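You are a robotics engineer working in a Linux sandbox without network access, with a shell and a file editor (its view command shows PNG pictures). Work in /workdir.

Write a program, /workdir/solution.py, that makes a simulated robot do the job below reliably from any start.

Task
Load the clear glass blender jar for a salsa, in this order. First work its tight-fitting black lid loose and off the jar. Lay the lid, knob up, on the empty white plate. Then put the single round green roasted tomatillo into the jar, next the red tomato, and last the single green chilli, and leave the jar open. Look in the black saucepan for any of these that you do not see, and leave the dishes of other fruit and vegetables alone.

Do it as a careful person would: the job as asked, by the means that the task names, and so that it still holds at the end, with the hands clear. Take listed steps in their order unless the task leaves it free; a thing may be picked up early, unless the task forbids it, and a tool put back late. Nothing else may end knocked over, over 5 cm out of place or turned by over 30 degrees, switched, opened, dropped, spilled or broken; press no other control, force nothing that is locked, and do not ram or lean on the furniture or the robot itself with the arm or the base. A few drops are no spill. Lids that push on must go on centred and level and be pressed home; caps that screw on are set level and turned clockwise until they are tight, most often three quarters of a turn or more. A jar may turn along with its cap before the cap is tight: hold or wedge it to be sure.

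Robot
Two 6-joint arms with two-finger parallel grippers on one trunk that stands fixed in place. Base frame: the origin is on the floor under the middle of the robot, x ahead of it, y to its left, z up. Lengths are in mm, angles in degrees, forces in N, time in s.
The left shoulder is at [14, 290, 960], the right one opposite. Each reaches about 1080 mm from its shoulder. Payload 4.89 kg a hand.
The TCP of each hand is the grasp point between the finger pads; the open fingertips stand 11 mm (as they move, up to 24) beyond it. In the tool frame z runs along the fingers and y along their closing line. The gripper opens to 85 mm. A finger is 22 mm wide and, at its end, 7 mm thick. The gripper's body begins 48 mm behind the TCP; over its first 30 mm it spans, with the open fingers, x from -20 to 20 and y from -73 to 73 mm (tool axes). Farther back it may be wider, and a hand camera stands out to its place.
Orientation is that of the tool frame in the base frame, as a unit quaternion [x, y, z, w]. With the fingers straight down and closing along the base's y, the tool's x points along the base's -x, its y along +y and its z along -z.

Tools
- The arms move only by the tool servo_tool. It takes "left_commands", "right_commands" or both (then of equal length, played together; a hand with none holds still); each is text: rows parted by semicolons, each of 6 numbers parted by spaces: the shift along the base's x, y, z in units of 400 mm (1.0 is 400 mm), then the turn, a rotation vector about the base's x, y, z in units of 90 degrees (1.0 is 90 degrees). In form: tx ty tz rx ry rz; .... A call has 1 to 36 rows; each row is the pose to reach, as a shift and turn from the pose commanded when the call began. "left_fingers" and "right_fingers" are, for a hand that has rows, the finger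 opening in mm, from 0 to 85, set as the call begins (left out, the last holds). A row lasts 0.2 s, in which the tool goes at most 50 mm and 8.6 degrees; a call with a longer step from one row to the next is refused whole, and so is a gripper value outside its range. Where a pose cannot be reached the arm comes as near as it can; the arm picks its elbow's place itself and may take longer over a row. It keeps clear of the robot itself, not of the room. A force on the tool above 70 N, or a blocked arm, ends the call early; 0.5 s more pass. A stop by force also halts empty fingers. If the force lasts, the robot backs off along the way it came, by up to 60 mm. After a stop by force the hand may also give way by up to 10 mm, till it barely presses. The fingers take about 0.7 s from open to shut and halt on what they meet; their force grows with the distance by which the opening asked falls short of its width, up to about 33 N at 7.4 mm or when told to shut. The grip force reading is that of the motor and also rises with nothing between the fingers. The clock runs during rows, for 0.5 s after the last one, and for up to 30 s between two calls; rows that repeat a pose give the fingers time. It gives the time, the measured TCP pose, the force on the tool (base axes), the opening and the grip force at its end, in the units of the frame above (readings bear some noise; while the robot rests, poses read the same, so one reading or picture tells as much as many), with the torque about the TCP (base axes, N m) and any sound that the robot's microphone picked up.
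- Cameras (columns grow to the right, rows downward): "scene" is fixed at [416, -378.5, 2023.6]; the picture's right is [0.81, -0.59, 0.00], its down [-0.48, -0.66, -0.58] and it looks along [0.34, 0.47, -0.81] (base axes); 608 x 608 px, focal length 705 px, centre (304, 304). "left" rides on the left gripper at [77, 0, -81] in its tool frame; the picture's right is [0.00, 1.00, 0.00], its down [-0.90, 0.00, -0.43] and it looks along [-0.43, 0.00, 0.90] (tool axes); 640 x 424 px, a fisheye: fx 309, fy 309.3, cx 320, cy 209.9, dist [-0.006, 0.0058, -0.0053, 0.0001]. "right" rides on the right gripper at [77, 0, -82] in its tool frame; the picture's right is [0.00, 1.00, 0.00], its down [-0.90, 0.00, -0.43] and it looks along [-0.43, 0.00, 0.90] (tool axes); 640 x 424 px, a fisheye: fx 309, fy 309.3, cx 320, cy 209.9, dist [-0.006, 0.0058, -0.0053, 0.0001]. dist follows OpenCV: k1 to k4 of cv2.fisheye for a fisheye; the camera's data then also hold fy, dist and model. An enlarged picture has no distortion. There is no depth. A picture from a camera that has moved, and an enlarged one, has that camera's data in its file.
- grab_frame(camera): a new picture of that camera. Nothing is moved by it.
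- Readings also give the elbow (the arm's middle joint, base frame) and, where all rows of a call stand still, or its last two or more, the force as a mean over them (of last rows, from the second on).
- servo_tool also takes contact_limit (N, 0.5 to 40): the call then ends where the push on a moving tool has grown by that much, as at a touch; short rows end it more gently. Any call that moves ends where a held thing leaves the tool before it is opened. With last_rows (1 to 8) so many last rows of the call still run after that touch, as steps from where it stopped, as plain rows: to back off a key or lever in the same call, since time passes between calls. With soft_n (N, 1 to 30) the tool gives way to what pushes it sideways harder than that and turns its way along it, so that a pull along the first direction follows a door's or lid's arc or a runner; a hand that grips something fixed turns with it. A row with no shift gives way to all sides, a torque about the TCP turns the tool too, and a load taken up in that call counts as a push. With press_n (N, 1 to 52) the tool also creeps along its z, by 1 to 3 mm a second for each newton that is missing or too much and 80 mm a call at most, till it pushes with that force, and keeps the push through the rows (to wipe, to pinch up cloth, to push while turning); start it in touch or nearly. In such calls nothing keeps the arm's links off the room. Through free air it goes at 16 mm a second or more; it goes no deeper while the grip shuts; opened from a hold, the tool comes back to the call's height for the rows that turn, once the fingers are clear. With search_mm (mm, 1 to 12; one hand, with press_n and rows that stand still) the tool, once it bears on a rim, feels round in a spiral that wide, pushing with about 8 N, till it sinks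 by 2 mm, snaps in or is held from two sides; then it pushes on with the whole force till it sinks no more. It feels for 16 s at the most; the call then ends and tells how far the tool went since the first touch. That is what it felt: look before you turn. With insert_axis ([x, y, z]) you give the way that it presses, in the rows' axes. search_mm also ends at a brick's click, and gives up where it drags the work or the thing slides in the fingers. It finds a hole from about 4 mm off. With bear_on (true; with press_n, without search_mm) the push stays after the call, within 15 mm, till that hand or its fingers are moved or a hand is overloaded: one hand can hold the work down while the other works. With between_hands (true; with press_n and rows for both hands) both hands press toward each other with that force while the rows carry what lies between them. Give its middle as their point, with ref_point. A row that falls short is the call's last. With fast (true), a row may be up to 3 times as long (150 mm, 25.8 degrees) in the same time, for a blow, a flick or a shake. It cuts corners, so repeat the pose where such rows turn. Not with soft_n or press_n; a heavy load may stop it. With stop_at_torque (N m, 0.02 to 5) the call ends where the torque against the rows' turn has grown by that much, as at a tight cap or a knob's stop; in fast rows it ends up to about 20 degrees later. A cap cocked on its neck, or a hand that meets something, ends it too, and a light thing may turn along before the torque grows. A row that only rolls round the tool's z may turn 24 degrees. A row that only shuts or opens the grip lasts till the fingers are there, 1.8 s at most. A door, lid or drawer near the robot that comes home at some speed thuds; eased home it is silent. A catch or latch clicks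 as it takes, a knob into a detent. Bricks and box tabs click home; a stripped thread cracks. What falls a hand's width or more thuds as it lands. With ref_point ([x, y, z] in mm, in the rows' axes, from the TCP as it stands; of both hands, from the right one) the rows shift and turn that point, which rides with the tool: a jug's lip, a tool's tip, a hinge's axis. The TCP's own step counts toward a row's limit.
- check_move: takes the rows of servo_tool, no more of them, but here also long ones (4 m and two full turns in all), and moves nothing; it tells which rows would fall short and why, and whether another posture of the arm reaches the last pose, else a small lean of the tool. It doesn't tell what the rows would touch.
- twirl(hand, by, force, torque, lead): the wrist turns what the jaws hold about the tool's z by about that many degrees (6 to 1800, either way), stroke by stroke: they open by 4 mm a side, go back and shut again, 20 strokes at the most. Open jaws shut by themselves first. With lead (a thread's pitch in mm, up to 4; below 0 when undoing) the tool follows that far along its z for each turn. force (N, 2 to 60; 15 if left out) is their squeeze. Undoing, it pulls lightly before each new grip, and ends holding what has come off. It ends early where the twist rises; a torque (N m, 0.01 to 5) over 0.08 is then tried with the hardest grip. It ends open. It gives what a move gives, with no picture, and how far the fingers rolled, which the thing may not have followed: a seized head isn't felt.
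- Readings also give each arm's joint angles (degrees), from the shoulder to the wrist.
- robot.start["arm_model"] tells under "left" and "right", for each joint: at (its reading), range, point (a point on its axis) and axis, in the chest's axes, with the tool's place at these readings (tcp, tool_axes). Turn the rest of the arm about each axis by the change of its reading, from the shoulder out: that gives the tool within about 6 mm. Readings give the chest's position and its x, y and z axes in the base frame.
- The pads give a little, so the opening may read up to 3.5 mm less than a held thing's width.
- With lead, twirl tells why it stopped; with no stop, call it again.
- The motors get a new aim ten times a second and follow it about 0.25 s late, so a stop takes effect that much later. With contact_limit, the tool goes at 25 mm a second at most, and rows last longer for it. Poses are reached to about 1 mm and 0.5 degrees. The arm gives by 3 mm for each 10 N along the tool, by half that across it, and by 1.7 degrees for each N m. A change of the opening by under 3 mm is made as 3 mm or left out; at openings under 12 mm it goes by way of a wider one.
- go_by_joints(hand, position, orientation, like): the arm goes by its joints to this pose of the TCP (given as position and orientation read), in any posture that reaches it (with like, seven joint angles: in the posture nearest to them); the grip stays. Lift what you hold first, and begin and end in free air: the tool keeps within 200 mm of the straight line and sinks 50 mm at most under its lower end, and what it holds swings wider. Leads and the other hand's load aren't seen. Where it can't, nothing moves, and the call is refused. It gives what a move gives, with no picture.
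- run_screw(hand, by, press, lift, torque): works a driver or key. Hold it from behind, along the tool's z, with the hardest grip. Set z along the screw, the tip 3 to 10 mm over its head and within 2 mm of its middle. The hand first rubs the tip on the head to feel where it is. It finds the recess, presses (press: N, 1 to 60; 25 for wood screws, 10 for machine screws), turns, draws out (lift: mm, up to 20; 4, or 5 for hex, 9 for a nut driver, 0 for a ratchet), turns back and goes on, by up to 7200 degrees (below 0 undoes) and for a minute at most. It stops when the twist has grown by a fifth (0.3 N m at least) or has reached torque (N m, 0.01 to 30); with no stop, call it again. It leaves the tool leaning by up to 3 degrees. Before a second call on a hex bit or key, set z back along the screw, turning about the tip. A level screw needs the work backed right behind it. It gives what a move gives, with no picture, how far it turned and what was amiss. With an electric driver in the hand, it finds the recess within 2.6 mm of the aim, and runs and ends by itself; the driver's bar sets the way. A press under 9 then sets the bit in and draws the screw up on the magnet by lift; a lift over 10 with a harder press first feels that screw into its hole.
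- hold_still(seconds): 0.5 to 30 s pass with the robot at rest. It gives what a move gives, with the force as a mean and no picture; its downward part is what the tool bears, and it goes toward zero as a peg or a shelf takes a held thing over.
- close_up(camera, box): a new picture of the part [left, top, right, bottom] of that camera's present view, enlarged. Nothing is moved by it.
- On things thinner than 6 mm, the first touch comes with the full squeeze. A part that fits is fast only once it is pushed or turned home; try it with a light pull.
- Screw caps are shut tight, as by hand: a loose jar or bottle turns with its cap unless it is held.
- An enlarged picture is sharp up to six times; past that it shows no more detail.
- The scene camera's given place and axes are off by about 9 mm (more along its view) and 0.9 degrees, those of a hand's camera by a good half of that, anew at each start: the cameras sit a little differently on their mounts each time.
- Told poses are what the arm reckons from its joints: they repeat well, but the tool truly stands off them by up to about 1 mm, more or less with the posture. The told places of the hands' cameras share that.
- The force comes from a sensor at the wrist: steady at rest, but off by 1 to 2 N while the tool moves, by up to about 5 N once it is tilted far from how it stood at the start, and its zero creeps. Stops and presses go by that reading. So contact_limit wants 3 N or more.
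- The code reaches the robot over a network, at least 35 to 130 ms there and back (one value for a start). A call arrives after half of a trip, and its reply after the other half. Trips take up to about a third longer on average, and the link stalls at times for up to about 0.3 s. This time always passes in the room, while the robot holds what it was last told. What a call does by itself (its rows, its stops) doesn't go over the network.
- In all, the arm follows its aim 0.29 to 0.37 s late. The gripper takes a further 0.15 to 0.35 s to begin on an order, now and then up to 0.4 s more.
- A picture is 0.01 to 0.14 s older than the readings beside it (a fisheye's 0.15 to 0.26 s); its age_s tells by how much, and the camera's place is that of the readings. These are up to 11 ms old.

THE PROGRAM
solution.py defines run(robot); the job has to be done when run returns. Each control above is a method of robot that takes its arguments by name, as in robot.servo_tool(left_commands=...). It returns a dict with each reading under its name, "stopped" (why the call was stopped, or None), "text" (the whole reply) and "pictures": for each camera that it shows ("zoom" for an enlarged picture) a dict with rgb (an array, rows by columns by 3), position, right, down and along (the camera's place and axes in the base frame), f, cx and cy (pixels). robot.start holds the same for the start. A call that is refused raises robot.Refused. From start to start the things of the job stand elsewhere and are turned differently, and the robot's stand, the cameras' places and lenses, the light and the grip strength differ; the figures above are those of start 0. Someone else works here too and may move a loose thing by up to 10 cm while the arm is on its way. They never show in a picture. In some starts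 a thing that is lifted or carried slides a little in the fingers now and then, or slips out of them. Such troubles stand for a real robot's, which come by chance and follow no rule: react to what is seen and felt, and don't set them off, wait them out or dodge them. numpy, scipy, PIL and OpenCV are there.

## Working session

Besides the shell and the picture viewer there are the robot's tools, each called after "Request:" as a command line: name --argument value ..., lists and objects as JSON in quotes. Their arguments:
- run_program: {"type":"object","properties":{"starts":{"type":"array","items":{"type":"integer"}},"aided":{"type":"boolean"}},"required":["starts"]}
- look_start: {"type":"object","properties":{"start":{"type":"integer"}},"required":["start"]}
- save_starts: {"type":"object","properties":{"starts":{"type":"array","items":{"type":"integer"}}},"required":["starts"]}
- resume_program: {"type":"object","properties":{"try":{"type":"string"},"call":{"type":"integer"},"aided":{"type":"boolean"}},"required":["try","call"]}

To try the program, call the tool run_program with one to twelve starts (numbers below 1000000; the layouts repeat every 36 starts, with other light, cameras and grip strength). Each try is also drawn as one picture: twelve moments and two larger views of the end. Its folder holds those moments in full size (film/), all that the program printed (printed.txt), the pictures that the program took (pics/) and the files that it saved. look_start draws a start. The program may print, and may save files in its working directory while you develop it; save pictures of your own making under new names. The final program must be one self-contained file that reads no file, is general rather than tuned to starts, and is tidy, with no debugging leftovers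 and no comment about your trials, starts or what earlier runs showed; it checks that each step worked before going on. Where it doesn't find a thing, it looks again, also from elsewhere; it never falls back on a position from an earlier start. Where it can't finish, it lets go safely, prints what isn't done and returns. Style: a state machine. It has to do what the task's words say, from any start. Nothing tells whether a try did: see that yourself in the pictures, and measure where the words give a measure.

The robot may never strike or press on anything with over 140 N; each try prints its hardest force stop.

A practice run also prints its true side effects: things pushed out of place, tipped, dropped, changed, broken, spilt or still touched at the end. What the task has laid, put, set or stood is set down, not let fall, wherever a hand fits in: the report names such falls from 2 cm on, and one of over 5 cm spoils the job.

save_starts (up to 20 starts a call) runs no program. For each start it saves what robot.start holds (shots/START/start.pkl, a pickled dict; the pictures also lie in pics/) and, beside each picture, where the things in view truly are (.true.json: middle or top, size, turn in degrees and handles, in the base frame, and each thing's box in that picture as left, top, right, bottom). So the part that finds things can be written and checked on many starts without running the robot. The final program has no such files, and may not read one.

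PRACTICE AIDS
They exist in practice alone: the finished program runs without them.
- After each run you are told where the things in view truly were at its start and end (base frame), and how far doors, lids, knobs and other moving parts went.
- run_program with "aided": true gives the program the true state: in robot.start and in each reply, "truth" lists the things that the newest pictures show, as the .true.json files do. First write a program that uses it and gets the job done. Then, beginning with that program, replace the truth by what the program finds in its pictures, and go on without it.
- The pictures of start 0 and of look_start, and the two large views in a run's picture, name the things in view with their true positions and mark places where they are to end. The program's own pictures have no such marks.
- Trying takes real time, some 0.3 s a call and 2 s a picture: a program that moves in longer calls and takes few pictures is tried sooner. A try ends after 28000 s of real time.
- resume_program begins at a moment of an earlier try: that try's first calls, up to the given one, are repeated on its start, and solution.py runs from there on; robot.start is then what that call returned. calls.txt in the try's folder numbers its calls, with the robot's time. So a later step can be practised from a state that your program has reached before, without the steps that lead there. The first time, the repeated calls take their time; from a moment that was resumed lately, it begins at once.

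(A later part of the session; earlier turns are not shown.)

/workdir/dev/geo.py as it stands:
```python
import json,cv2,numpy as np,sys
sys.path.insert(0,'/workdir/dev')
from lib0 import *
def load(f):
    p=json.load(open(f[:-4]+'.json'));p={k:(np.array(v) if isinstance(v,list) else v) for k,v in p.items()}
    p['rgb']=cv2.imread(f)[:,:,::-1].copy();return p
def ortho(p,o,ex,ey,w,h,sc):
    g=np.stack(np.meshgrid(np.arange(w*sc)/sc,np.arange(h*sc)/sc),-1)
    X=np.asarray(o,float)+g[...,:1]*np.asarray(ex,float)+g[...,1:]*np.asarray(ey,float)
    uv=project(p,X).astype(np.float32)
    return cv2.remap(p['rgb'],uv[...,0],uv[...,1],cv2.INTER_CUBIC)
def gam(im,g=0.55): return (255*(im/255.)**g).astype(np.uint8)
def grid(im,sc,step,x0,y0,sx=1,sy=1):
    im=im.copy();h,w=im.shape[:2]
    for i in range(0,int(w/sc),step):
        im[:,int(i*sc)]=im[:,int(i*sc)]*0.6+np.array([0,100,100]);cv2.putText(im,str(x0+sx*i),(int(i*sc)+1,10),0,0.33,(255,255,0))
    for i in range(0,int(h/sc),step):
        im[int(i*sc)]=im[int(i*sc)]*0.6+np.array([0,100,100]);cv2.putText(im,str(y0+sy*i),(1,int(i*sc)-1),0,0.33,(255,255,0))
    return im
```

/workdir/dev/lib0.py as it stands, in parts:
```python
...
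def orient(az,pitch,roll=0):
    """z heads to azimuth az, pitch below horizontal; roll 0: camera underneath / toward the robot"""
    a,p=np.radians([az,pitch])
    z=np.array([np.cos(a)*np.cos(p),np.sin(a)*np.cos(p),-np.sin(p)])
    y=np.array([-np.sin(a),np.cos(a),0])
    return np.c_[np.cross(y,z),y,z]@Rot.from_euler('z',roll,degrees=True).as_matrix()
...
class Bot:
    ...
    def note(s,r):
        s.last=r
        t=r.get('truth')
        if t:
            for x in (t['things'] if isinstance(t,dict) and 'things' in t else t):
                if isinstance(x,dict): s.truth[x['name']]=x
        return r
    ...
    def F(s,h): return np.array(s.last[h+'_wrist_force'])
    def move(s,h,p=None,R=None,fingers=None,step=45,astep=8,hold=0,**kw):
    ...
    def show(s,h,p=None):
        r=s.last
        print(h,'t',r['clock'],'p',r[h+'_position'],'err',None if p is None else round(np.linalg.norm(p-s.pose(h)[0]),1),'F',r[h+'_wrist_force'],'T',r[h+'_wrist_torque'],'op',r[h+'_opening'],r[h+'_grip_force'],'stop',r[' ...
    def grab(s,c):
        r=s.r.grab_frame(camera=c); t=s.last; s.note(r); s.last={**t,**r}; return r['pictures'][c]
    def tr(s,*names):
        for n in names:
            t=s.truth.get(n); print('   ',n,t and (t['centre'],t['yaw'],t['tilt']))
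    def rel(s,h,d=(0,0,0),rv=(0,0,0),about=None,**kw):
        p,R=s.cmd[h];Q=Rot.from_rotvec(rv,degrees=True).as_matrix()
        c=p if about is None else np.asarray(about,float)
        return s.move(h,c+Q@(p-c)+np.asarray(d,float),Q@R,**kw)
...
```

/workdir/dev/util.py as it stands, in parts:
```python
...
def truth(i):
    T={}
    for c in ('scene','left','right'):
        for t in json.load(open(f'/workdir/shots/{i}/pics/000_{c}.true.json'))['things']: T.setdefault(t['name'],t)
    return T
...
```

View /workdir/view/a.png

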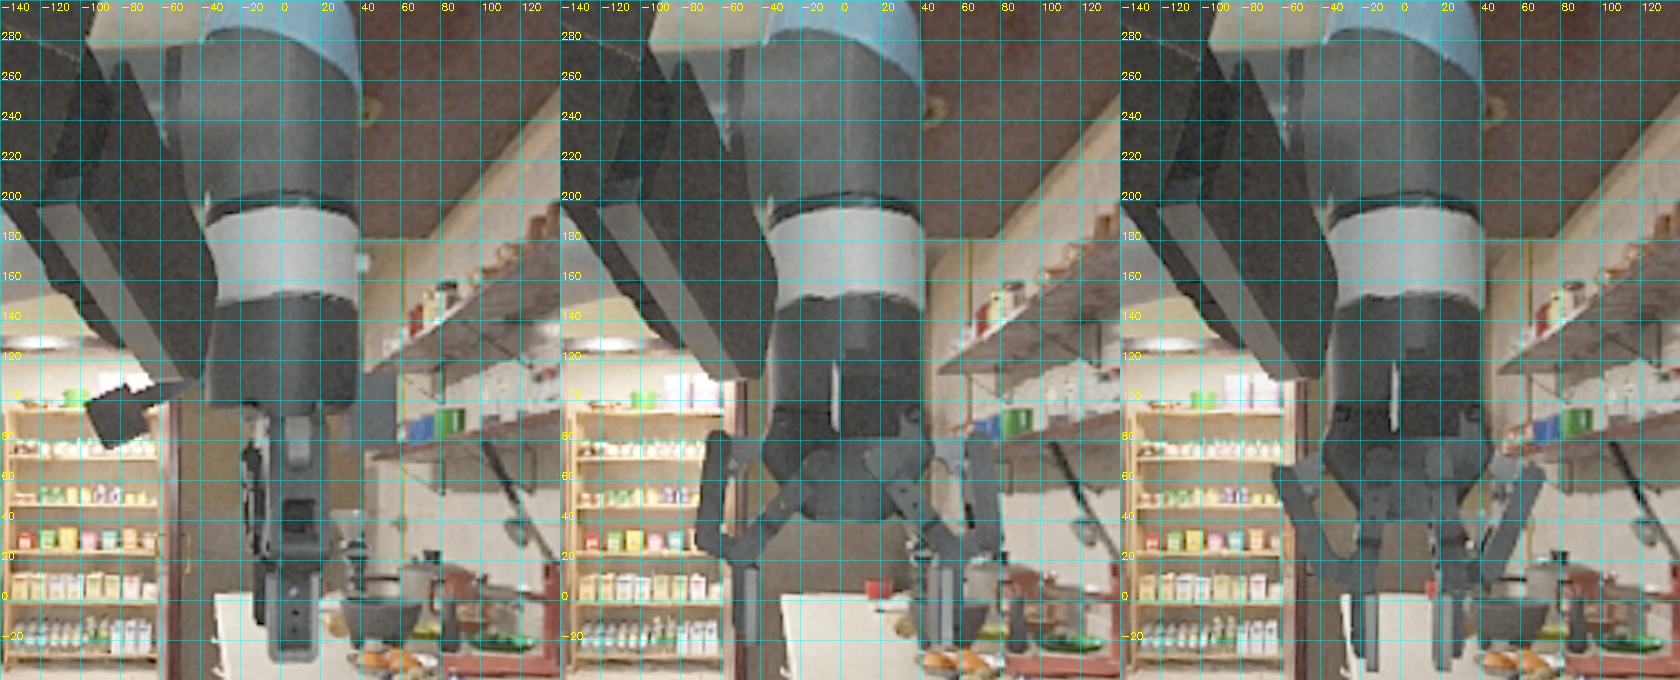

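```bash
cd /workdir; python3 - <<'E'
import sys,glob;sys.path.insert(0,'/workdir/dev')
from geo import *
ims=[]
for z in (1030,1045):
  row=[]
  for n in ('024','031','052'):
    p=load(f'/workdir/runs/010_start7/pics/{n}_right.png');print(p['position'])
    im=ortho(p,[660,-460,z],[1,0,0],[0,1,0],300,320,1.5)
    row.append(grid(gam(im,0.45),1.5,20,660,-460))
  ims.append(np.hstack(row))
cv2.imwrite('/workdir/view/a.png',np.vstack(ims)[:,:,::-1])
p=load('/workdir/runs/006_start1/pics/003_zoom.png');print(p['position'])
a=grid(gam(ortho(p,[709,139+100,1200],[0,-1,0],[0,0,-1],240,320,2.5),0.7),2.5,20,-100,1200,1,-1)
p=load('/workdir/runs/006_start1/pics/002_right.png')
b=grid(gam(ortho(p,[850,-100,1200],[0,-1,0],[0,0,-1],300,320,2.5),0.5),2.5,20,-100,1200,-1,-1)
cv2.imwrite('/workdir/view/b.png',np.hstack([a,b])[:,:,::-1])
E
```

```text
[ 739.1 -348.  1260.1]
[ 751.2 -349.1 1168.8]
[ 783.2 -178.6 1280.8]
[ 739.1 -348.  1260.1]
[ 751.2 -349.1 1168.8]
[ 783.2 -178.6 1280.8]
[ 382.3   42.6 1046.9]
```

View /workdir/view/a.png

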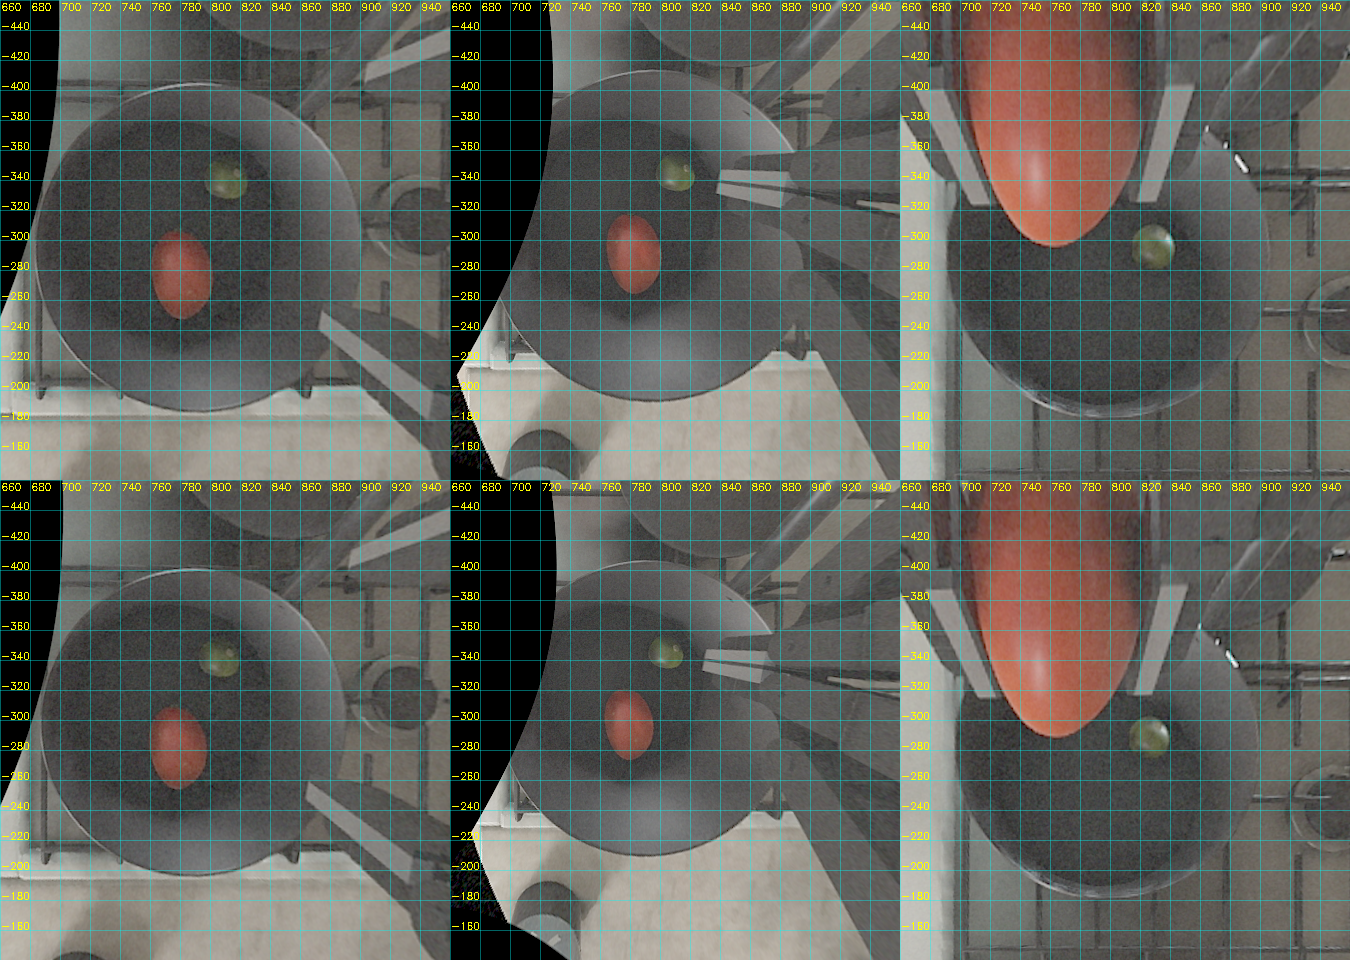

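View /workdir/view/b.png

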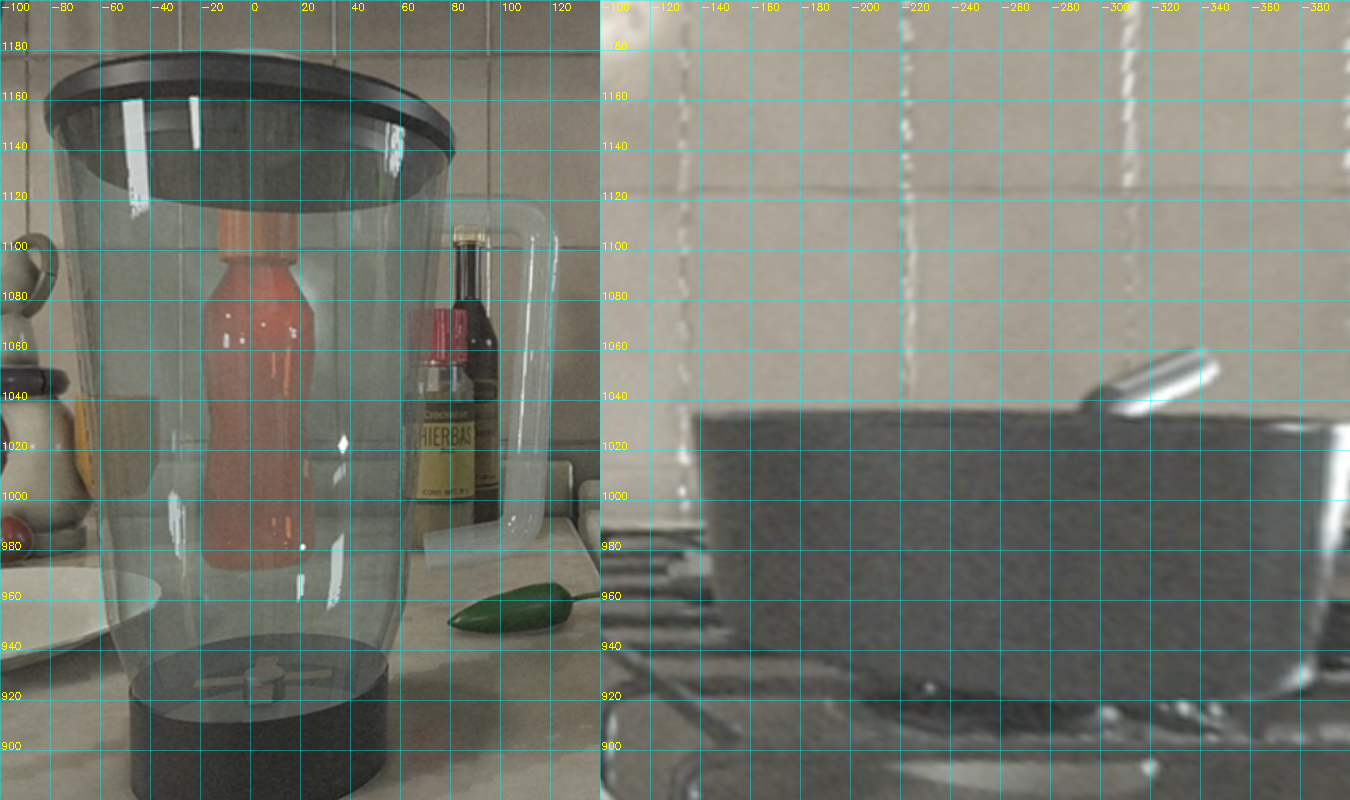

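```bash
cd /workdir; cat > dev/e8.py <<'E'
def rows(b,h,L,**kw):
    r=b.note(b.r.servo_tool(**{h+'_commands':';'.join(' '.join('%.5f'%v for v in np.r_[np.array(x[:3])/400,np.array(x[3:])/90]) for x in L)},**kw))
    p,R=b.cmd[h];b.cmd[h]=(p+L[-1][:3],Rot.from_rotvec(L[-1][3:],degrees=True).as_matrix()@R)
    b.show(h);b.tr('blender lid','blender jar');print(r.get('heard'))
def run(robot):
    b=Bot(robot)
    k=np.array(b.truth['blender lid']['handles'][0])
    R=orient(-25,75,0)
    b.move('left',k+[0,0,60],R)
    b.move('left',k+[0,0,6],step=10)
    b.move('left',fingers=0,hold=3)
    b.rel('left',[0,0,4],hold=2);b.tr('blender lid','blender jar')
    rows(b,'left',[[0,0,0,0,0,a] for a in (8,0,-8,0)*6])
    rows(b,'left',[[0,0,0,a,0,0] for a in (4,0,-4,0)*6])
    rows(b,'left',[[0,0,0,0,a,0] for a in (4,0,-4,0)*6])
    rows(b,'left',[[0,0,-4,0,0,0]])
    for lo,hi in ((-2,6),(-3,10),(-4,15),(-4,22)):
        rows(b,'left',[[0,0,lo,0,0,0]]*3+[[0,0,hi,0,0,0]]*2)
        if b.F('left')[2]>-5: break
        rows(b,'left',[[0,0,-hi*f,0,0,0] for f in (.3,.6,1)])
E
cat dev/lib0.py dev/e8.py > solution.py
```

```text
(no output)
```

Request:
run_program --starts '[7]' --aided true

```text
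start 7: the program ran to its end; ended at 37 s after 16 calls; force stops 0; side effects: blender jar/cap is still touched; picture: runs/012_start7/film.png
truly, at the start (base frame, mm): blender jar middle [686.0, 29.0, 1017.0], turned -137.0 degrees; blender lid middle [704.0, 45.0, 1150.0], turned -137.0 degrees; enamel plate middle [791.0, 421.0, 911.0], turned 136.0 degrees; roasted tomatillo middle [839.0, -334.0, 964.0], turned -93.0 degrees; plum tomato middle [801.0, -255.0, 972.0], turned -95.0 degrees; jalapeno chilli middle [950.0, 220.0, 911.0], turned -8.0 degrees
truly, at the end (base frame, mm): blender jar middle [688.0, 28.0, 1018.0], turned -137.0 degrees; blender lid middle [705.0, 44.0, 1151.0], turned -137.0 degrees; enamel plate middle [791.0, 421.0, 911.0], turned 136.0 degrees; roasted tomatillo middle [839.0, -334.0, 964.0], turned -93.0 degrees; plum tomato middle [801.0, -255.0, 972.0], turned -95.0 degrees; jalapeno chilli middle [950.0, 220.0, 911.0], turned -8.0 degrees; blender rotor middle [707.0, 43.0, 929.0], turned to -0.0 degrees (shut 0.0, open 360.0); saucepan middle [853.0, -358.0, 1005.0], turned -52.0 degrees; oven knob middle [587.0, -215.0, 834.0], turned to 0.0 degrees (shut 0.0, open 240.0); lid middle [1115.0, 196.0, 1089.0], turned -70.0 degrees; pot drawer middle [804.0, 142.0, 750.0], slid to 0.0 (shut 0.0, open 350.0)
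truly, parts that move: blender rotor turns from 0 (shut) to 360 (open) degrees: -0 at the start, -0 to -0 on the way, -0 at the end; oven knob turns from 0 (shut) to 240 (open) degrees: 0 at the start, 0 to 0 on the way, 0 at the end; pot drawer slides from 0 (shut) to 350 (open) mm: 0 at the start, 0 to 0 on the way, 0 at the end
e
    blender lid ([705.0, 45.0, 1150.0], -137.0, 0)
    blender jar ([688.0, 28.0, 1018.0], -137.0, 0)
None
left t 18.9 p [704.0, 44.4, 1174.9] err None F [-0.3, -0.5, -8.0] T [0.17, -0.01, -0.01] op 39.3 24.7 stop None
    blender lid ([704.0, 44.0, 1151.0], -137.0, 0)
    blender jar ([686.0, 29.0, 1018.0], -137.0, 0)
None
left t 24.4 p [704.5, 44.5, 1175.5] err None F [-1.1, -1.2, -8.4] T [0.19, -0.16, 0.01] op 39.5 24.6 stop None
    blender lid ([705.0, 44.0, 1151.0], -137.0, 0)
    blender jar ([687.0, 29.0, 1018.0], -137.0, 0)
None
left t 25.3 p [703.9, 44.8, 1175.2] err None F [-1.0, 0.9, 0.5] T [0.12, -0.24, 0.0] op 39.5 24.8 stop None
    blender lid ([704.0, 44.0, 1150.0], -137.0, 0)
    blender jar ([687.0, 29.0, 1018.0], -137.0, 0)
None
left t 27.0 p [704.0, 44.7, 1176.3] err None F [-1.6, -0.8, -9.8] T [0.18, -0.27, 0.0] op 39.5 24.8 stop None
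    blender lid ([704.0, 44.0, 1151.0], -137.0, 0)
    blender jar ([686.0, 29.0, 1019.0], -137.0, 0)
None
left t 28.3 p [704.1, 44.7, 1175.4] err None F [0.3, 1.0, 1.0] T [0.09, -0.18, -0.01] op 39.5 24.5 stop None
    blender lid ([704.0, 44.0, 1150.0], -137.0, 0)
    blender jar ([687.0, 29.0, 1018.0], -137.0, 0)
None
left t 30.1 p [704.2, 44.8, 1183.6] err None F [-0.4, -1.8, -9.7] T [0.28, -0.16, 0.04] op 39.5 24.1 stop None
    blender lid ([705.0, 44.0, 1159.0], -137.0, 0)
    blender jar ([687.0, 28.0, 1026.0], -137.0, 0)
None
left t 31.4 p [704.2, 44.7, 1175.3] err None F [0.1, -0.2, -5.4] T [0.16, -0.14, -0.02] op 39.5 24.9 stop None
    blender lid ([705.0, 44.0, 1151.0], -137.0, 0)
    blender jar ([688.0, 28.0, 1018.0], -137.0, 0)
None
left t 33.1 p [703.9, 44.6, 1189.0] err None F [-0.5, -1.2, -9.1] T [0.25, -0.12, 0.01] op 39.5 24.6 stop None
    blender lid ([704.0, 44.0, 1164.0], -137.0, 1)
    blender jar ([687.0, 27.0, 1031.0], -137.0, 1)
None
left t 34.4 p [703.6, 44.7, 1175.6] err None F [0.0, -0.6, -5.2] T [0.14, -0.21, 0.0] op 39.5 25.2 stop None
    blender lid ([704.0, 44.0, 1151.0], -137.0, 1)
    blender jar ([688.0, 27.0, 1018.0], -137.0, 1)
None
left t 36.1 p [703.9, 45.3, 1195.7] err None F [-0.4, -0.6, -8.8] T [0.15, -0.07, -0.01] op 39.5 25.2 stop None
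    blender lid ([704.0, 45.0, 1171.0], -137.0, 1)
    blender jar ([688.0, 28.0, 1038.0], -137.0, 1)
None
left t 37.4 p [704.1, 44.9, 1175.8] err None F [-0.5, -0.7, -3.6] T [0.13, -0.3, 0.01] op 39.5 25.2 stop None
    blender lid ([705.0, 44.0, 1151.0], -137.0, 1)
    blender jar ([688.0, 28.0, 1018.0], -137.0, 1)
None
```

```bash
cd /workdir; D=$(ls -d runs/*|tail -1); cat $D/printed.txt | cut -c1-150 | head -24
```

```text
left t 2.5 p [704.3, 45.4, 1228.0] err 0.5 F [-0.4, -0.8, -0.2] T [0.12, -0.09, 0.0] op 85.3 0.0 stop None
left t 4.4 p [703.6, 45.2, 1174.1] err 0.5 F [-1.0, -0.3, 0.7] T [0.05, -0.13, 0.01] op 85.3 0.0 stop None
left t 6.7 p [703.8, 45.1, 1174.2] err 0.3 F [-0.8, 1.6, 0.0] T [-0.02, -0.09, -0.03] op 39.3 25.3 stop None
left t 8.0 p [704.5, 44.7, 1174.5] err 3.5 F [-0.6, -0.2, -8.7] T [0.06, -0.16, -0.01] op 39.3 24.0 stop None
    blender lid ([705.0, 44.0, 1151.0], -137.0, 0)
    blender jar ([687.0, 28.0, 1018.0], -137.0, 0)
left t 13.4 p [704.7, 44.9, 1174.5] err None F [-0.5, -0.6, -8.3] T [0.16, -0.07, 0.02] op 39.3 24.8 stop None
    blender lid ([705.0, 45.0, 1150.0], -137.0, 0)
    blender jar ([688.0, 28.0, 1018.0], -137.0, 0)
None
left t 18.9 p [704.0, 44.4, 1174.9] err None F [-0.3, -0.5, -8.0] T [0.17, -0.01, -0.01] op 39.3 24.7 stop None
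    blender lid ([704.0, 44.0, 1151.0], -137.0, 0)
    blender jar ([686.0, 29.0, 1018.0], -137.0, 0)
None
left t 24.4 p [704.5, 44.5, 1175.5] err None F [-1.1, -1.2, -8.4] T [0.19, -0.16, 0.01] op 39.5 24.6 stop None
    blender lid ([705.0, 44.0, 1151.0], -137.0, 0)
    blender jar ([687.0, 29.0, 1018.0], -137.0, 0)
None
left t 25.3 p [703.9, 44.8, 1175.2] err None F [-1.0, 0.9, 0.5] T [0.12, -0.24, 0.0] op 39.5 24.8 stop None
    blender lid ([704.0, 44.0, 1150.0], -137.0, 0)
    blender jar ([687.0, 29.0, 1018.0], -137.0, 0)
None
left t 27.0 p [704.0, 44.7, 1176.3] err None F [-1.6, -0.8, -9.8] T [0.18, -0.27, 0.0] op 39.5 24.8 stop None
    blender lid ([704.0, 44.0, 1151.0], -137.0, 0)
```

```bash
cd /workdir; cat > dev/e9.py <<'E'
def run(robot):
    b=Bot(robot)
    def st(): b.tr('blender jar')
    c=np.array([705,45,1135.])
    b.move('right',[450,-300,1250],orient(0,80,0))
    az=-20
    R=orient(az,50,0);n=R[:,1]
    p=c+n*69+[0,0,-6]
    b.move('left',p+[0,100,70],R,fingers=30)
    b.move('left',p+[0,0,50],R)
    b.grab('left')
    b.move('left',p,R,step=15)
    b.move('left',fingers=0,hold=3);st()
    b.grab('left')
    for d in ([30,0,0],[60,0,0],[0,40,0],[0,-40,0],[-90,0,0]):
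        b.rel('left',d,step=8);st()
    b.rel('left',[0,0,3]);st()
    for d in ([60,0,0],[0,40,0],[-60,-40,0]):
        b.rel('left',d,step=8);st()
    b.rel('left',[0,0,-3]);st()
    b.rel('left',rv=[0,0,50],about=c,astep=4);st()
    b.move('left',fingers=30,hold=2);st()
    b.rel('left',[0,0,50]);st()
E
cat dev/lib0.py dev/e9.py > solution.py
```

```text
(no output)
```

Request:
resume_program --try "runs/010_start7" --call 16 --aided true

```text
start 7: the program ran to its end; ended at 65 s after 20 calls; force stops 0; side effects: blender jar was pushed out of place; picture: runs/013_start7/film.png
truly, at the start (base frame, mm): blender jar middle [686.0, 29.0, 1017.0], turned -137.0 degrees; blender lid middle [704.0, 45.0, 1150.0], turned -137.0 degrees; enamel plate middle [791.0, 421.0, 911.0], turned 136.0 degrees; roasted tomatillo middle [839.0, -334.0, 964.0], turned -93.0 degrees; plum tomato middle [801.0, -255.0, 972.0], turned -95.0 degrees; jalapeno chilli middle [950.0, 220.0, 911.0], turned -8.0 degrees
truly, at the end (base frame, mm): blender jar middle [773.0, 98.0, 1019.0], turned -70.0 degrees; blender lid middle [791.0, 420.0, 927.0], turned -137.0 degrees; enamel plate middle [791.0, 421.0, 911.0], turned 136.0 degrees; roasted tomatillo middle [839.0, -334.0, 964.0], turned -93.0 degrees; plum tomato middle [801.0, -255.0, 972.0], turned -95.0 degrees; jalapeno chilli middle [950.0, 220.0, 911.0], turned -8.0 degrees; blender rotor middle [765.0, 119.0, 930.0], turned to -0.0 degrees (shut 0.0, open 360.0); oven light button middle [590.0, -280.0, 830.0], slid to -0.0 (shut 0.0, open 4.0); oven knob middle [587.0, -215.0, 834.0], turned to 0.0 degrees (shut 0.0, open 240.0)
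truly, parts that move: oven knob turns from 0 (shut) to 240 (open) degrees: 0 at the start, 0 to 0 on the way, 0 at the end; pan drawer slides from 0 (shut) to 350 (open) mm: 0 at the start, 0 to 0 on the way, 0 at the end; blender rotor turns from 0 (shut) to 360 (open) degrees: 0 at the start, 0 to 0 on the way, -0 at the end; pot drawer slides from 0 (shut) to 350 (open) mm: 0 at the start, 0 to 0 on the way, 0 at the end; oven light button slides from 0 (shut) to 4 (open) mm: -0 at the start, -0 to -0 on the way, -0 at the end
 0.14] op 29.9 0.0 stop None
left t 36.8 p [728.3, 109.2, 1178.5] err 0.9 F [-0.6, -1.0, -0.3] T [0.1, -0.09, 0.05] op 29.9 0.0 stop None
left t 38.5 p [728.4, 109.7, 1129.1] err 0.3 F [-0.4, -1.4, 0.4] T [0.17, 0.0, 0.08] op 29.9 0.1 stop None
left t 40.4 p [728.1, 109.2, 1129.1] err 0.8 F [-2.3, -3.4, -0.3] T [0.02, -0.05, 0.01] op 8.8 24.5 stop None
    blender jar ([692.0, 26.0, 1018.0], -133.0, 0)
left t 42.0 p [758.3, 110.6, 1129.0] err 0.8 F [-3.4, -0.9, -0.3] T [-0.03, -0.06, -0.09] op 8.8 24.8 stop None
    blender jar ([722.0, 28.0, 1018.0], -133.0, 0)
left t 44.3 p [818.2, 109.9, 1129.1] err 0.4 F [-3.8, -1.4, -0.5] T [0.01, -0.04, -0.07] op 8.8 25.0 stop None
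    blender jar ([782.0, 27.0, 1018.0], -133.0, 0)
left t 46.0 p [818.6, 149.0, 1129.0] err 0.8 F [-1.1, -4.3, -1.1] T [-0.05, -0.22, 0.19] op 8.8 25.1 stop None
    blender jar ([783.0, 66.0, 1018.0], -133.0, 0)
left t 47.7 p [817.8, 115.4, 1142.6] err 14.7 F [-0.9, 8.7, 21.3] T [0.71, 0.21, -0.02] op 8.3 24.8 stop None
    blender jar ([782.0, 49.0, 1020.0], -135.0, 8)
left t 50.8 p [728.8, 113.2, 1142.2] err 13.6 F [0.4, 6.8, 20.1] T [0.81, -0.96, 0.2] op 9.9 24.3 stop None
    blender jar ([738.0, 47.0, 1018.0], -128.0, 24)
left t 51.7 p [728.7, 113.1, 1142.2] err 10.7 F [0.4, 5.2, 15.6] T [0.84, -1.0, 0.33] op 10.4 24.6 stop None
    blender jar ([738.0, 47.0, 1018.0], -128.0, 24)
left t 54.0 p [788.3, 112.7, 1139.7] err 8.2 F [-2.1, 4.9, 13.2] T [0.74, 0.5, -0.04] op 8.8 24.6 stop None
    blender jar ([765.0, 47.0, 1020.0], -135.0, 12)
left t 55.6 p [788.8, 149.4, 1130.7] err 1.4 F [-0.7, -2.9, -4.1] T [0.02, 0.05, 0.12] op 8.1 24.7 stop None
    blender jar ([767.0, 69.0, 1020.0], -132.0, 8)
left t 58.3 p [729.5, 112.7, 1141.6] err 10.1 F [1.1, 4.6, 12.5] T [0.9, -1.11, 0.29] op 10.9 24.7 stop None
    blender jar ([737.0, 49.0, 1018.0], -128.0, 24)
left t 59.2 p [728.8, 113.2, 1141.4] err 12.8 F [0.3, 6.0, 18.9] T [0.87, -0.93, 0.28] op 10.9 24.9 stop None
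    blender jar ([737.0, 49.0, 1018.0], -128.0, 24)
left t 62.5 p [670.7, 105.8, 1128.4] err 1.2 F [-0.9, 2.4, -2.3] T [0.29, -0.08, -0.03] op 5.2 23.7 stop None
    blender jar ([742.0, 57.0, 1021.0], -75.0, 22)
left t 64.2 p [670.3, 104.5, 1129.7] err 0.8 F [-0.9, 0.6, 0.8] T [-0.02, -0.18, -0.1] op 29.9 0.4 stop None
    blender jar ([755.0, 73.0, 1022.0], -71.0, 13)
left t 65.3 p [670.4, 104.3, 1179.2] err 0.5 F [-1.6, 1.0, -0.2] T [-0.09, -0.21, -0.18] op 29.9 0.2 stop None
    blender jar ([775.0, 99.0, 1020.0], -70.0, 2)
```

```bash
cd /workdir; D=$(ls -d runs/*|tail -1); cat $D/printed.txt | cut -c1-150 | head -24
```

```text
right t 33.6 p [450.5, -299.5, 1249.4] err 0.9 F [0.3, 0.3, 0.8] T [-0.04, 0.06, 0.01] op 60.1 0.0 stop None
left t 35.5 p [728.3, 209.7, 1198.9] err 0.3 F [-1.3, -1.7, -1.0] T [0.18, -0.22, 0.14] op 29.9 0.0 stop None
left t 36.8 p [728.3, 109.2, 1178.5] err 0.9 F [-0.6, -1.0, -0.3] T [0.1, -0.09, 0.05] op 29.9 0.0 stop None
left t 38.5 p [728.4, 109.7, 1129.1] err 0.3 F [-0.4, -1.4, 0.4] T [0.17, 0.0, 0.08] op 29.9 0.1 stop None
left t 40.4 p [728.1, 109.2, 1129.1] err 0.8 F [-2.3, -3.4, -0.3] T [0.02, -0.05, 0.01] op 8.8 24.5 stop None
    blender jar ([692.0, 26.0, 1018.0], -133.0, 0)
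left t 42.0 p [758.3, 110.6, 1129.0] err 0.8 F [-3.4, -0.9, -0.3] T [-0.03, -0.06, -0.09] op 8.8 24.8 stop None
    blender jar ([722.0, 28.0, 1018.0], -133.0, 0)
left t 44.3 p [818.2, 109.9, 1129.1] err 0.4 F [-3.8, -1.4, -0.5] T [0.01, -0.04, -0.07] op 8.8 25.0 stop None
    blender jar ([782.0, 27.0, 1018.0], -133.0, 0)
left t 46.0 p [818.6, 149.0, 1129.0] err 0.8 F [-1.1, -4.3, -1.1] T [-0.05, -0.22, 0.19] op 8.8 25.1 stop None
    blender jar ([783.0, 66.0, 1018.0], -133.0, 0)
left t 47.7 p [817.8, 115.4, 1142.6] err 14.7 F [-0.9, 8.7, 21.3] T [0.71, 0.21, -0.02] op 8.3 24.8 stop None
    blender jar ([782.0, 49.0, 1020.0], -135.0, 8)
left t 50.8 p [728.8, 113.2, 1142.2] err 13.6 F [0.4, 6.8, 20.1] T [0.81, -0.96, 0.2] op 9.9 24.3 stop None
    blender jar ([738.0, 47.0, 1018.0], -128.0, 24)
left t 51.7 p [728.7, 113.1, 1142.2] err 10.7 F [0.4, 5.2, 15.6] T [0.84, -1.0, 0.33] op 10.4 24.6 stop None
    blender jar ([738.0, 47.0, 1018.0], -128.0, 24)
left t 54.0 p [788.3, 112.7, 1139.7] err 8.2 F [-2.1, 4.9, 13.2] T [0.74, 0.5, -0.04] op 8.8 24.6 stop None
    blender jar ([765.0, 47.0, 1020.0], -135.0, 12)
left t 55.6 p [788.8, 149.4, 1130.7] err 1.4 F [-0.7, -2.9, -4.1] T [0.02, 0.05, 0.12] op 8.1 24.7 stop None
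    blender jar ([767.0, 69.0, 1020.0], -132.0, 8)
left t 58.3 p [729.5, 112.7, 1141.6] err 10.1 F [1.1, 4.6, 12.5] T [0.9, -1.11, 0.29] op 10.9 24.7 stop None
    blender jar ([737.0, 49.0, 1018.0], -128.0, 24)
```

```bash
cd /workdir; cat > dev/e10.py <<'E'
def run(robot):
    b=Bot(robot)
    def st(): b.tr('blender jar')
    c=np.array([705,45,1135.])
    T={'roasted tomatillo':np.array([839,-334,964.]),'plum tomato':np.array([801,-255,972.])}
    for n,w,gs,dz,R in (('roasted tomatillo',55,(42,38,35,32),8,orient(-35,70,0)),('plum tomato',70,(52,48,45,42),3,orient(-92,90,0))):
        p=T[n]
        b.move('right',p-R[:,2]*150,R,fingers=w)
        b.move('right',p+[0,0,dz]-R[:,2]*25,R,step=25)
        b.move('right',p+[0,0,dz],R,contact_limit=5)
        for g in gs: b.move('right',fingers=g,hold=1)
        Rt=orient(30,55,0 if n[0]=='r' else -90)
        b.move('right',p-R[:,2]*150,R)
        b.move('right',[680,-200,1200],Rt)
        b.move('right',[c[0],c[1],1200],Rt)
        b.move('right',[c[0],c[1],1170],Rt)
        r=b.move('right',fingers=g+15,hold=3);print(r.get('heard'))
        b.move('right',[680,-200,1200],Rt)
        b.tr(n)
    b.move('right',[450,-300,1250],orient(0,80,0))
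    R=orient(-50,50,0);n=R[:,1]
    p=c+n*69+[0,0,-6]
    b.move('left',p+[0,100,70],R,fingers=30)
    b.move('left',p+[0,0,50],R)
    b.grab('left')
    b.move('left',p,R,step=15)
    b.move('left',fingers=0,hold=3);st()
    for i in range(4): b.rel('left',rv=[0,0,15],about=c,astep=4);st()
    b.move('left',fingers=30,hold=2);st()
    b.rel('left',[0,0,50]);st()
E
cat dev/lib0.py dev/e10.py > solution.py
```

```text
(no output)
```

Request:
resume_program --try "runs/010_start7" --call 16 --aided true

```text
start 7: the program ran to its end; ended at 100 s after 38 calls; force stops 0; side effects: none; picture: runs/014_start7/film.png
truly, at the start (base frame, mm): blender jar middle [686.0, 29.0, 1017.0], turned -137.0 degrees; blender lid middle [704.0, 45.0, 1150.0], turned -137.0 degrees; enamel plate middle [791.0, 421.0, 911.0], turned 136.0 degrees; roasted tomatillo middle [839.0, -334.0, 964.0], turned -93.0 degrees; plum tomato middle [801.0, -255.0, 972.0], turned -95.0 degrees; jalapeno chilli middle [950.0, 220.0, 911.0], turned -8.0 degrees
truly, at the end (base frame, mm): blender jar middle [715.0, 23.0, 1017.0], turned -73.0 degrees; blender lid middle [791.0, 420.0, 927.0], turned -137.0 degrees; enamel plate middle [791.0, 421.0, 911.0], turned 136.0 degrees; roasted tomatillo middle [696.0, 25.0, 935.0], turned 169.0 degrees; plum tomato middle [917.0, 115.0, 923.0], turned 129.0 degrees; jalapeno chilli middle [950.0, 220.0, 911.0], turned -8.0 degrees; blender rotor middle [708.0, 46.0, 928.0], turned to -0.3 degrees (shut 0.0, open 360.0); saucepan middle [853.0, -358.0, 1005.0], turned -52.0 degrees; comal griddle middle [932.0, -619.0, 959.0], turned -68.0 degrees; back right burner knob middle [587.0, -689.0, 836.0], turned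 to -0.0 degrees (shut 0.0, open 160.0); lid middle [1060.0, 341.0, 1168.0], turned 180.0 degrees; lid middle [1115.0, 196.0, 1089.0], turned -70.0 degrees; oven knob middle [587.0, -215.0, 834.0], turned to 0.0 degrees (shut 0.0, open 240.0); pot drawer middle [804.0, 142.0, 750.0], slid to 0.0 (shut 0.0, open 350.0)
truly, parts that move: oven knob turns from 0 (shut) to 240 (open) degrees: 0 at the start, 0 to 0 on the way, 0 at the end; pan drawer slides from 0 (shut) to 350 (open) mm: 0 at the start, 0 to 0 on the way, 0 at the end; blender rotor turns from 0 (shut) to 360 (open) degrees: 0 at the start, -0.3 to 0 on the way, -0.3 at the end; pot drawer slides from 0 (shut) to 350 (open) mm: 0 at the start, 0 to 0 on the way, 0 at the end; front left burner knob turns from 0 (shut) to 160 (open) degrees: 0 at the start, 0 to 0 on the way, 0 at the end; back left burner knob turns from 0 (shut) to 160 (open) degrees: 0 at the start, 0 to 0 on the way, 0 at the end; centre burner knob turns from 0 (shut) to 160 (open) degrees: 0 at the start, 0 to 0 on the way, 0 at the end; back right burner knob turns from 0 (shut) to 160 (open) degrees: -0 at the start, -0 to -0 on the way, -0 at the end
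ht t 70.2 p [801.0, -255.1, 975.4] err 0.4 F [0.2, 0.5, 0.7] T [-0.11, -0.02, 0.04] op 46.0 3.5 stop None
right t 71.5 p [801.3, -255.1, 975.7] err 0.8 F [0.3, 0.6, 0.8] T [-0.13, 0.0, 0.04] op 44.7 8.1 stop None
right t 73.0 p [801.1, -255.1, 1121.8] err 0.2 F [0.3, 0.1, -1.3] T [-0.04, 0.03, 0.02] op 44.7 8.4 stop None
right t 76.1 p [730.8, -224.1, 1167.3] err 65.0 F [0.9, -0.5, -0.4] T [0.03, 0.1, 0.08] op 44.7 8.7 stop None
right t 77.0 p [731.9, -215.0, 1167.1] err 263.5 F [0.8, -0.3, -0.7] T [0.02, 0.08, 0.07] op 44.7 8.2 stop None
right t 77.8 p [731.4, -215.2, 1138.1] err 263.5 F [0.7, 0.0, -0.2] T [-0.04, 0.08, 0.08] op 44.7 7.9 stop None
right t 79.7 p [731.4, -215.3, 1137.6] err 263.6 F [1.0, 0.0, 0.5] T [-0.04, 0.12, 0.09] op 57.2 0.1 stop None
thud
right t 81.6 p [706.3, -460.2, 1167.6] err 263.5 F [0.5, -0.3, 0.6] T [-0.01, 0.06, 0.05] op 56.7 0.0 stop None
    plum tomato ([917.0, 115.0, 923.0], 129.0, 160)
right t 84.1 p [645.8, -487.3, 1180.5] err 279.7 F [0.8, -0.3, 1.0] T [-0.02, 0.11, 0.08] op 56.7 0.1 stop None
left t 86.1 p [757.7, 188.8, 1199.3] err 0.6 F [-0.6, -2.9, -1.0] T [0.23, -0.12, 0.16] op 29.9 0.0 stop None
left t 87.4 p [757.2, 89.4, 1179.1] err 0.7 F [0.3, -1.4, -0.2] T [0.14, 0.02, 0.0] op 29.9 0.0 stop None
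left t 89.0 p [757.3, 89.0, 1128.8] err 0.7 F [-0.1, -3.1, -0.9] T [0.26, -0.05, 0.13] op 29.9 0.1 stop None
left t 91.1 p [757.0, 89.0, 1128.8] err 0.9 F [-3.4, -2.9, -1.4] T [-0.01, -0.1, 0.02] op 8.8 24.3 stop None
    blender jar ([691.0, 24.0, 1018.0], -133.0, 0)
left t 92.6 p [744.1, 101.2, 1128.9] err 0.6 F [-2.7, -2.8, -0.9] T [-0.13, -0.21, -0.01] op 8.3 25.1 stop None
    blender jar ([697.0, 22.0, 1017.0], -118.0, 0)
left t 94.1 p [728.5, 109.6, 1128.9] err 0.3 F [-1.6, -2.4, -0.2] T [-0.05, -0.08, 0.03] op 8.3 25.1 stop None
    blender jar ([703.0, 21.0, 1018.0], -103.0, 0)
left t 95.6 p [710.4, 113.7, 1129.1] err 0.6 F [-1.7, -0.9, 0.0] T [-0.23, -0.12, -0.13] op 8.3 24.4 stop None
    blender jar ([709.0, 22.0, 1018.0], -88.0, 0)
left t 97.0 p [692.5, 112.3, 1129.1] err 0.8 F [-2.2, -0.3, 0.4] T [-0.23, -0.17, -0.2] op 8.3 24.9 stop None
    blender jar ([715.0, 23.0, 1018.0], -73.0, 0)
left t 98.7 p [692.5, 113.3, 1129.1] err 0.6 F [-0.9, 0.1, -0.7] T [0.04, -0.16, -0.07] op 29.9 0.1 stop None
    blender jar ([715.0, 23.0, 1017.0], -73.0, 0)
left t 99.8 p [692.3, 113.1, 1179.0] err 0.7 F [-1.1, -0.3, 0.1] T [0.07, -0.12, -0.02] op 29.9 0.1 stop None
    blender jar ([715.0, 23.0, 1017.0], -73.0, 0)
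```

```bash
cd /workdir; D=$(ls -d runs/*|tail -1); cat $D/printed.txt | cut -c1-150 | head -32
```

```text
right t 33.9 p [797.9, -304.1, 1104.5] err 1.1 F [-0.4, 0.2, 0.7] T [-0.01, -0.03, 0.03] op 55.1 0.0 stop None
right t 35.6 p [832.3, -328.6, 995.4] err 0.6 F [-0.1, 0.2, 1.1] T [0.01, 0.02, 0.01] op 55.1 0.1 stop None
right t 37.6 p [838.8, -333.5, 972.3] err 0.6 F [-0.3, 0.3, 1.2] T [-0.04, -0.04, 0.02] op 55.1 0.1 stop stopped in row 1 (right hand): the force on t
right t 39.1 p [838.6, -333.8, 974.4] err 2.1 F [-1.8, -1.2, 4.0] T [0.02, 0.03, 0.0] op 42.4 0.6 stop None
right t 41.3 p [838.7, -333.7, 975.1] err 2.8 F [0.0, -0.3, 0.5] T [0.05, 0.03, 0.01] op 38.5 0.1 stop stopped in row 2 (right hand): the held thing l
right t 42.4 p [838.8, -333.7, 975.3] err 0.2 F [0.2, 0.5, 1.1] T [0.01, 0.02, -0.01] op 35.9 1.8 stop None
right t 44.4 p [838.7, -333.7, 975.6] err 0.5 F [-0.2, 0.1, 0.7] T [-0.02, 0.01, 0.0] op 35.6 8.8 stop None
right t 45.9 p [797.3, -304.6, 1104.9] err 0.3 F [-0.1, -0.1, 0.3] T [0.0, 0.01, 0.01] op 35.6 8.0 stop None
right t 48.4 p [680.5, -199.7, 1199.7] err 0.7 F [1.2, -0.5, 0.7] T [0.0, 0.17, 0.08] op 35.6 8.3 stop None
right t 51.2 p [705.7, 43.8, 1200.7] err 1.6 F [1.0, -0.1, 1.5] T [-0.06, 0.22, 0.07] op 35.6 8.5 stop None
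right t 52.9 p [705.2, 44.9, 1170.6] err 0.6 F [0.7, -0.3, 1.3] T [-0.03, 0.17, 0.06] op 35.6 8.6 stop None
right t 54.8 p [705.3, 45.1, 1169.6] err 0.5 F [0.6, -0.3, 1.6] T [-0.02, 0.17, 0.08] op 47.6 0.2 stop None
thud
right t 57.5 p [680.3, -199.9, 1199.8] err 0.4 F [0.7, -0.2, 1.3] T [-0.04, 0.16, 0.07] op 47.6 0.1 stop None
    roasted tomatillo ([681.0, 49.0, 935.0], 105.0, 29)
right t 62.2 p [801.5, -254.9, 1121.9] err 0.5 F [-0.2, 0.4, -0.2] T [-0.08, -0.03, 0.02] op 70.5 0.1 stop None
right t 63.9 p [801.2, -255.0, 999.9] err 0.2 F [0.6, 0.0, 0.2] T [-0.02, 0.09, 0.03] op 70.5 0.0 stop None
right t 65.6 p [801.0, -255.1, 975.1] err 0.1 F [0.0, 0.3, 0.0] T [-0.07, -0.01, 0.03] op 70.5 0.0 stop None
right t 67.1 p [801.0, -255.1, 975.2] err 0.2 F [0.0, 0.5, 0.2] T [-0.11, -0.01, 0.03] op 52.5 0.2 stop None
right t 68.5 p [801.0, -255.1, 975.2] err 0.2 F [0.0, 0.4, 0.2] T [-0.1, 0.0, 0.03] op 48.4 0.0 stop None
right t 70.2 p [801.0, -255.1, 975.4] err 0.4 F [0.2, 0.5, 0.7] T [-0.11, -0.02, 0.04] op 46.0 3.5 stop None
right t 71.5 p [801.3, -255.1, 975.7] err 0.8 F [0.3, 0.6, 0.8] T [-0.13, 0.0, 0.04] op 44.7 8.1 stop None
right t 73.0 p [801.1, -255.1, 1121.8] err 0.2 F [0.3, 0.1, -1.3] T [-0.04, 0.03, 0.02] op 44.7 8.4 stop None
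right t 76.1 p [730.8, -224.1, 1167.3] err 65.0 F [0.9, -0.5, -0.4] T [0.03, 0.1, 0.08] op 44.7 8.7 stop None
right t 77.0 p [731.9, -215.0, 1167.1] err 263.5 F [0.8, -0.3, -0.7] T [0.02, 0.08, 0.07] op 44.7 8.2 stop None
right t 77.8 p [731.4, -215.2, 1138.1] err 263.5 F [0.7, 0.0, -0.2] T [-0.04, 0.08, 0.08] op 44.7 7.9 stop None
right t 79.7 p [731.4, -215.3, 1137.6] err 263.6 F [1.0, 0.0, 0.5] T [-0.04, 0.12, 0.09] op 57.2 0.1 stop None
thud
right t 81.6 p [706.3, -460.2, 1167.6] err 263.5 F [0.5, -0.3, 0.6] T [-0.01, 0.06, 0.05] op 56.7 0.0 stop None
    plum tomato ([917.0, 115.0, 923.0], 129.0, 160)
right t 84.1 p [645.8, -487.3, 1180.5] err 279.7 F [0.8, -0.3, 1.0] T [-0.02, 0.11, 0.08] op 56.7 0.1 stop None
left t 86.1 p [757.7, 188.8, 1199.3] err 0.6 F [-0.6, -2.9, -1.0] T [0.23, -0.12, 0.16] op 29.9 0.0 stop None
```

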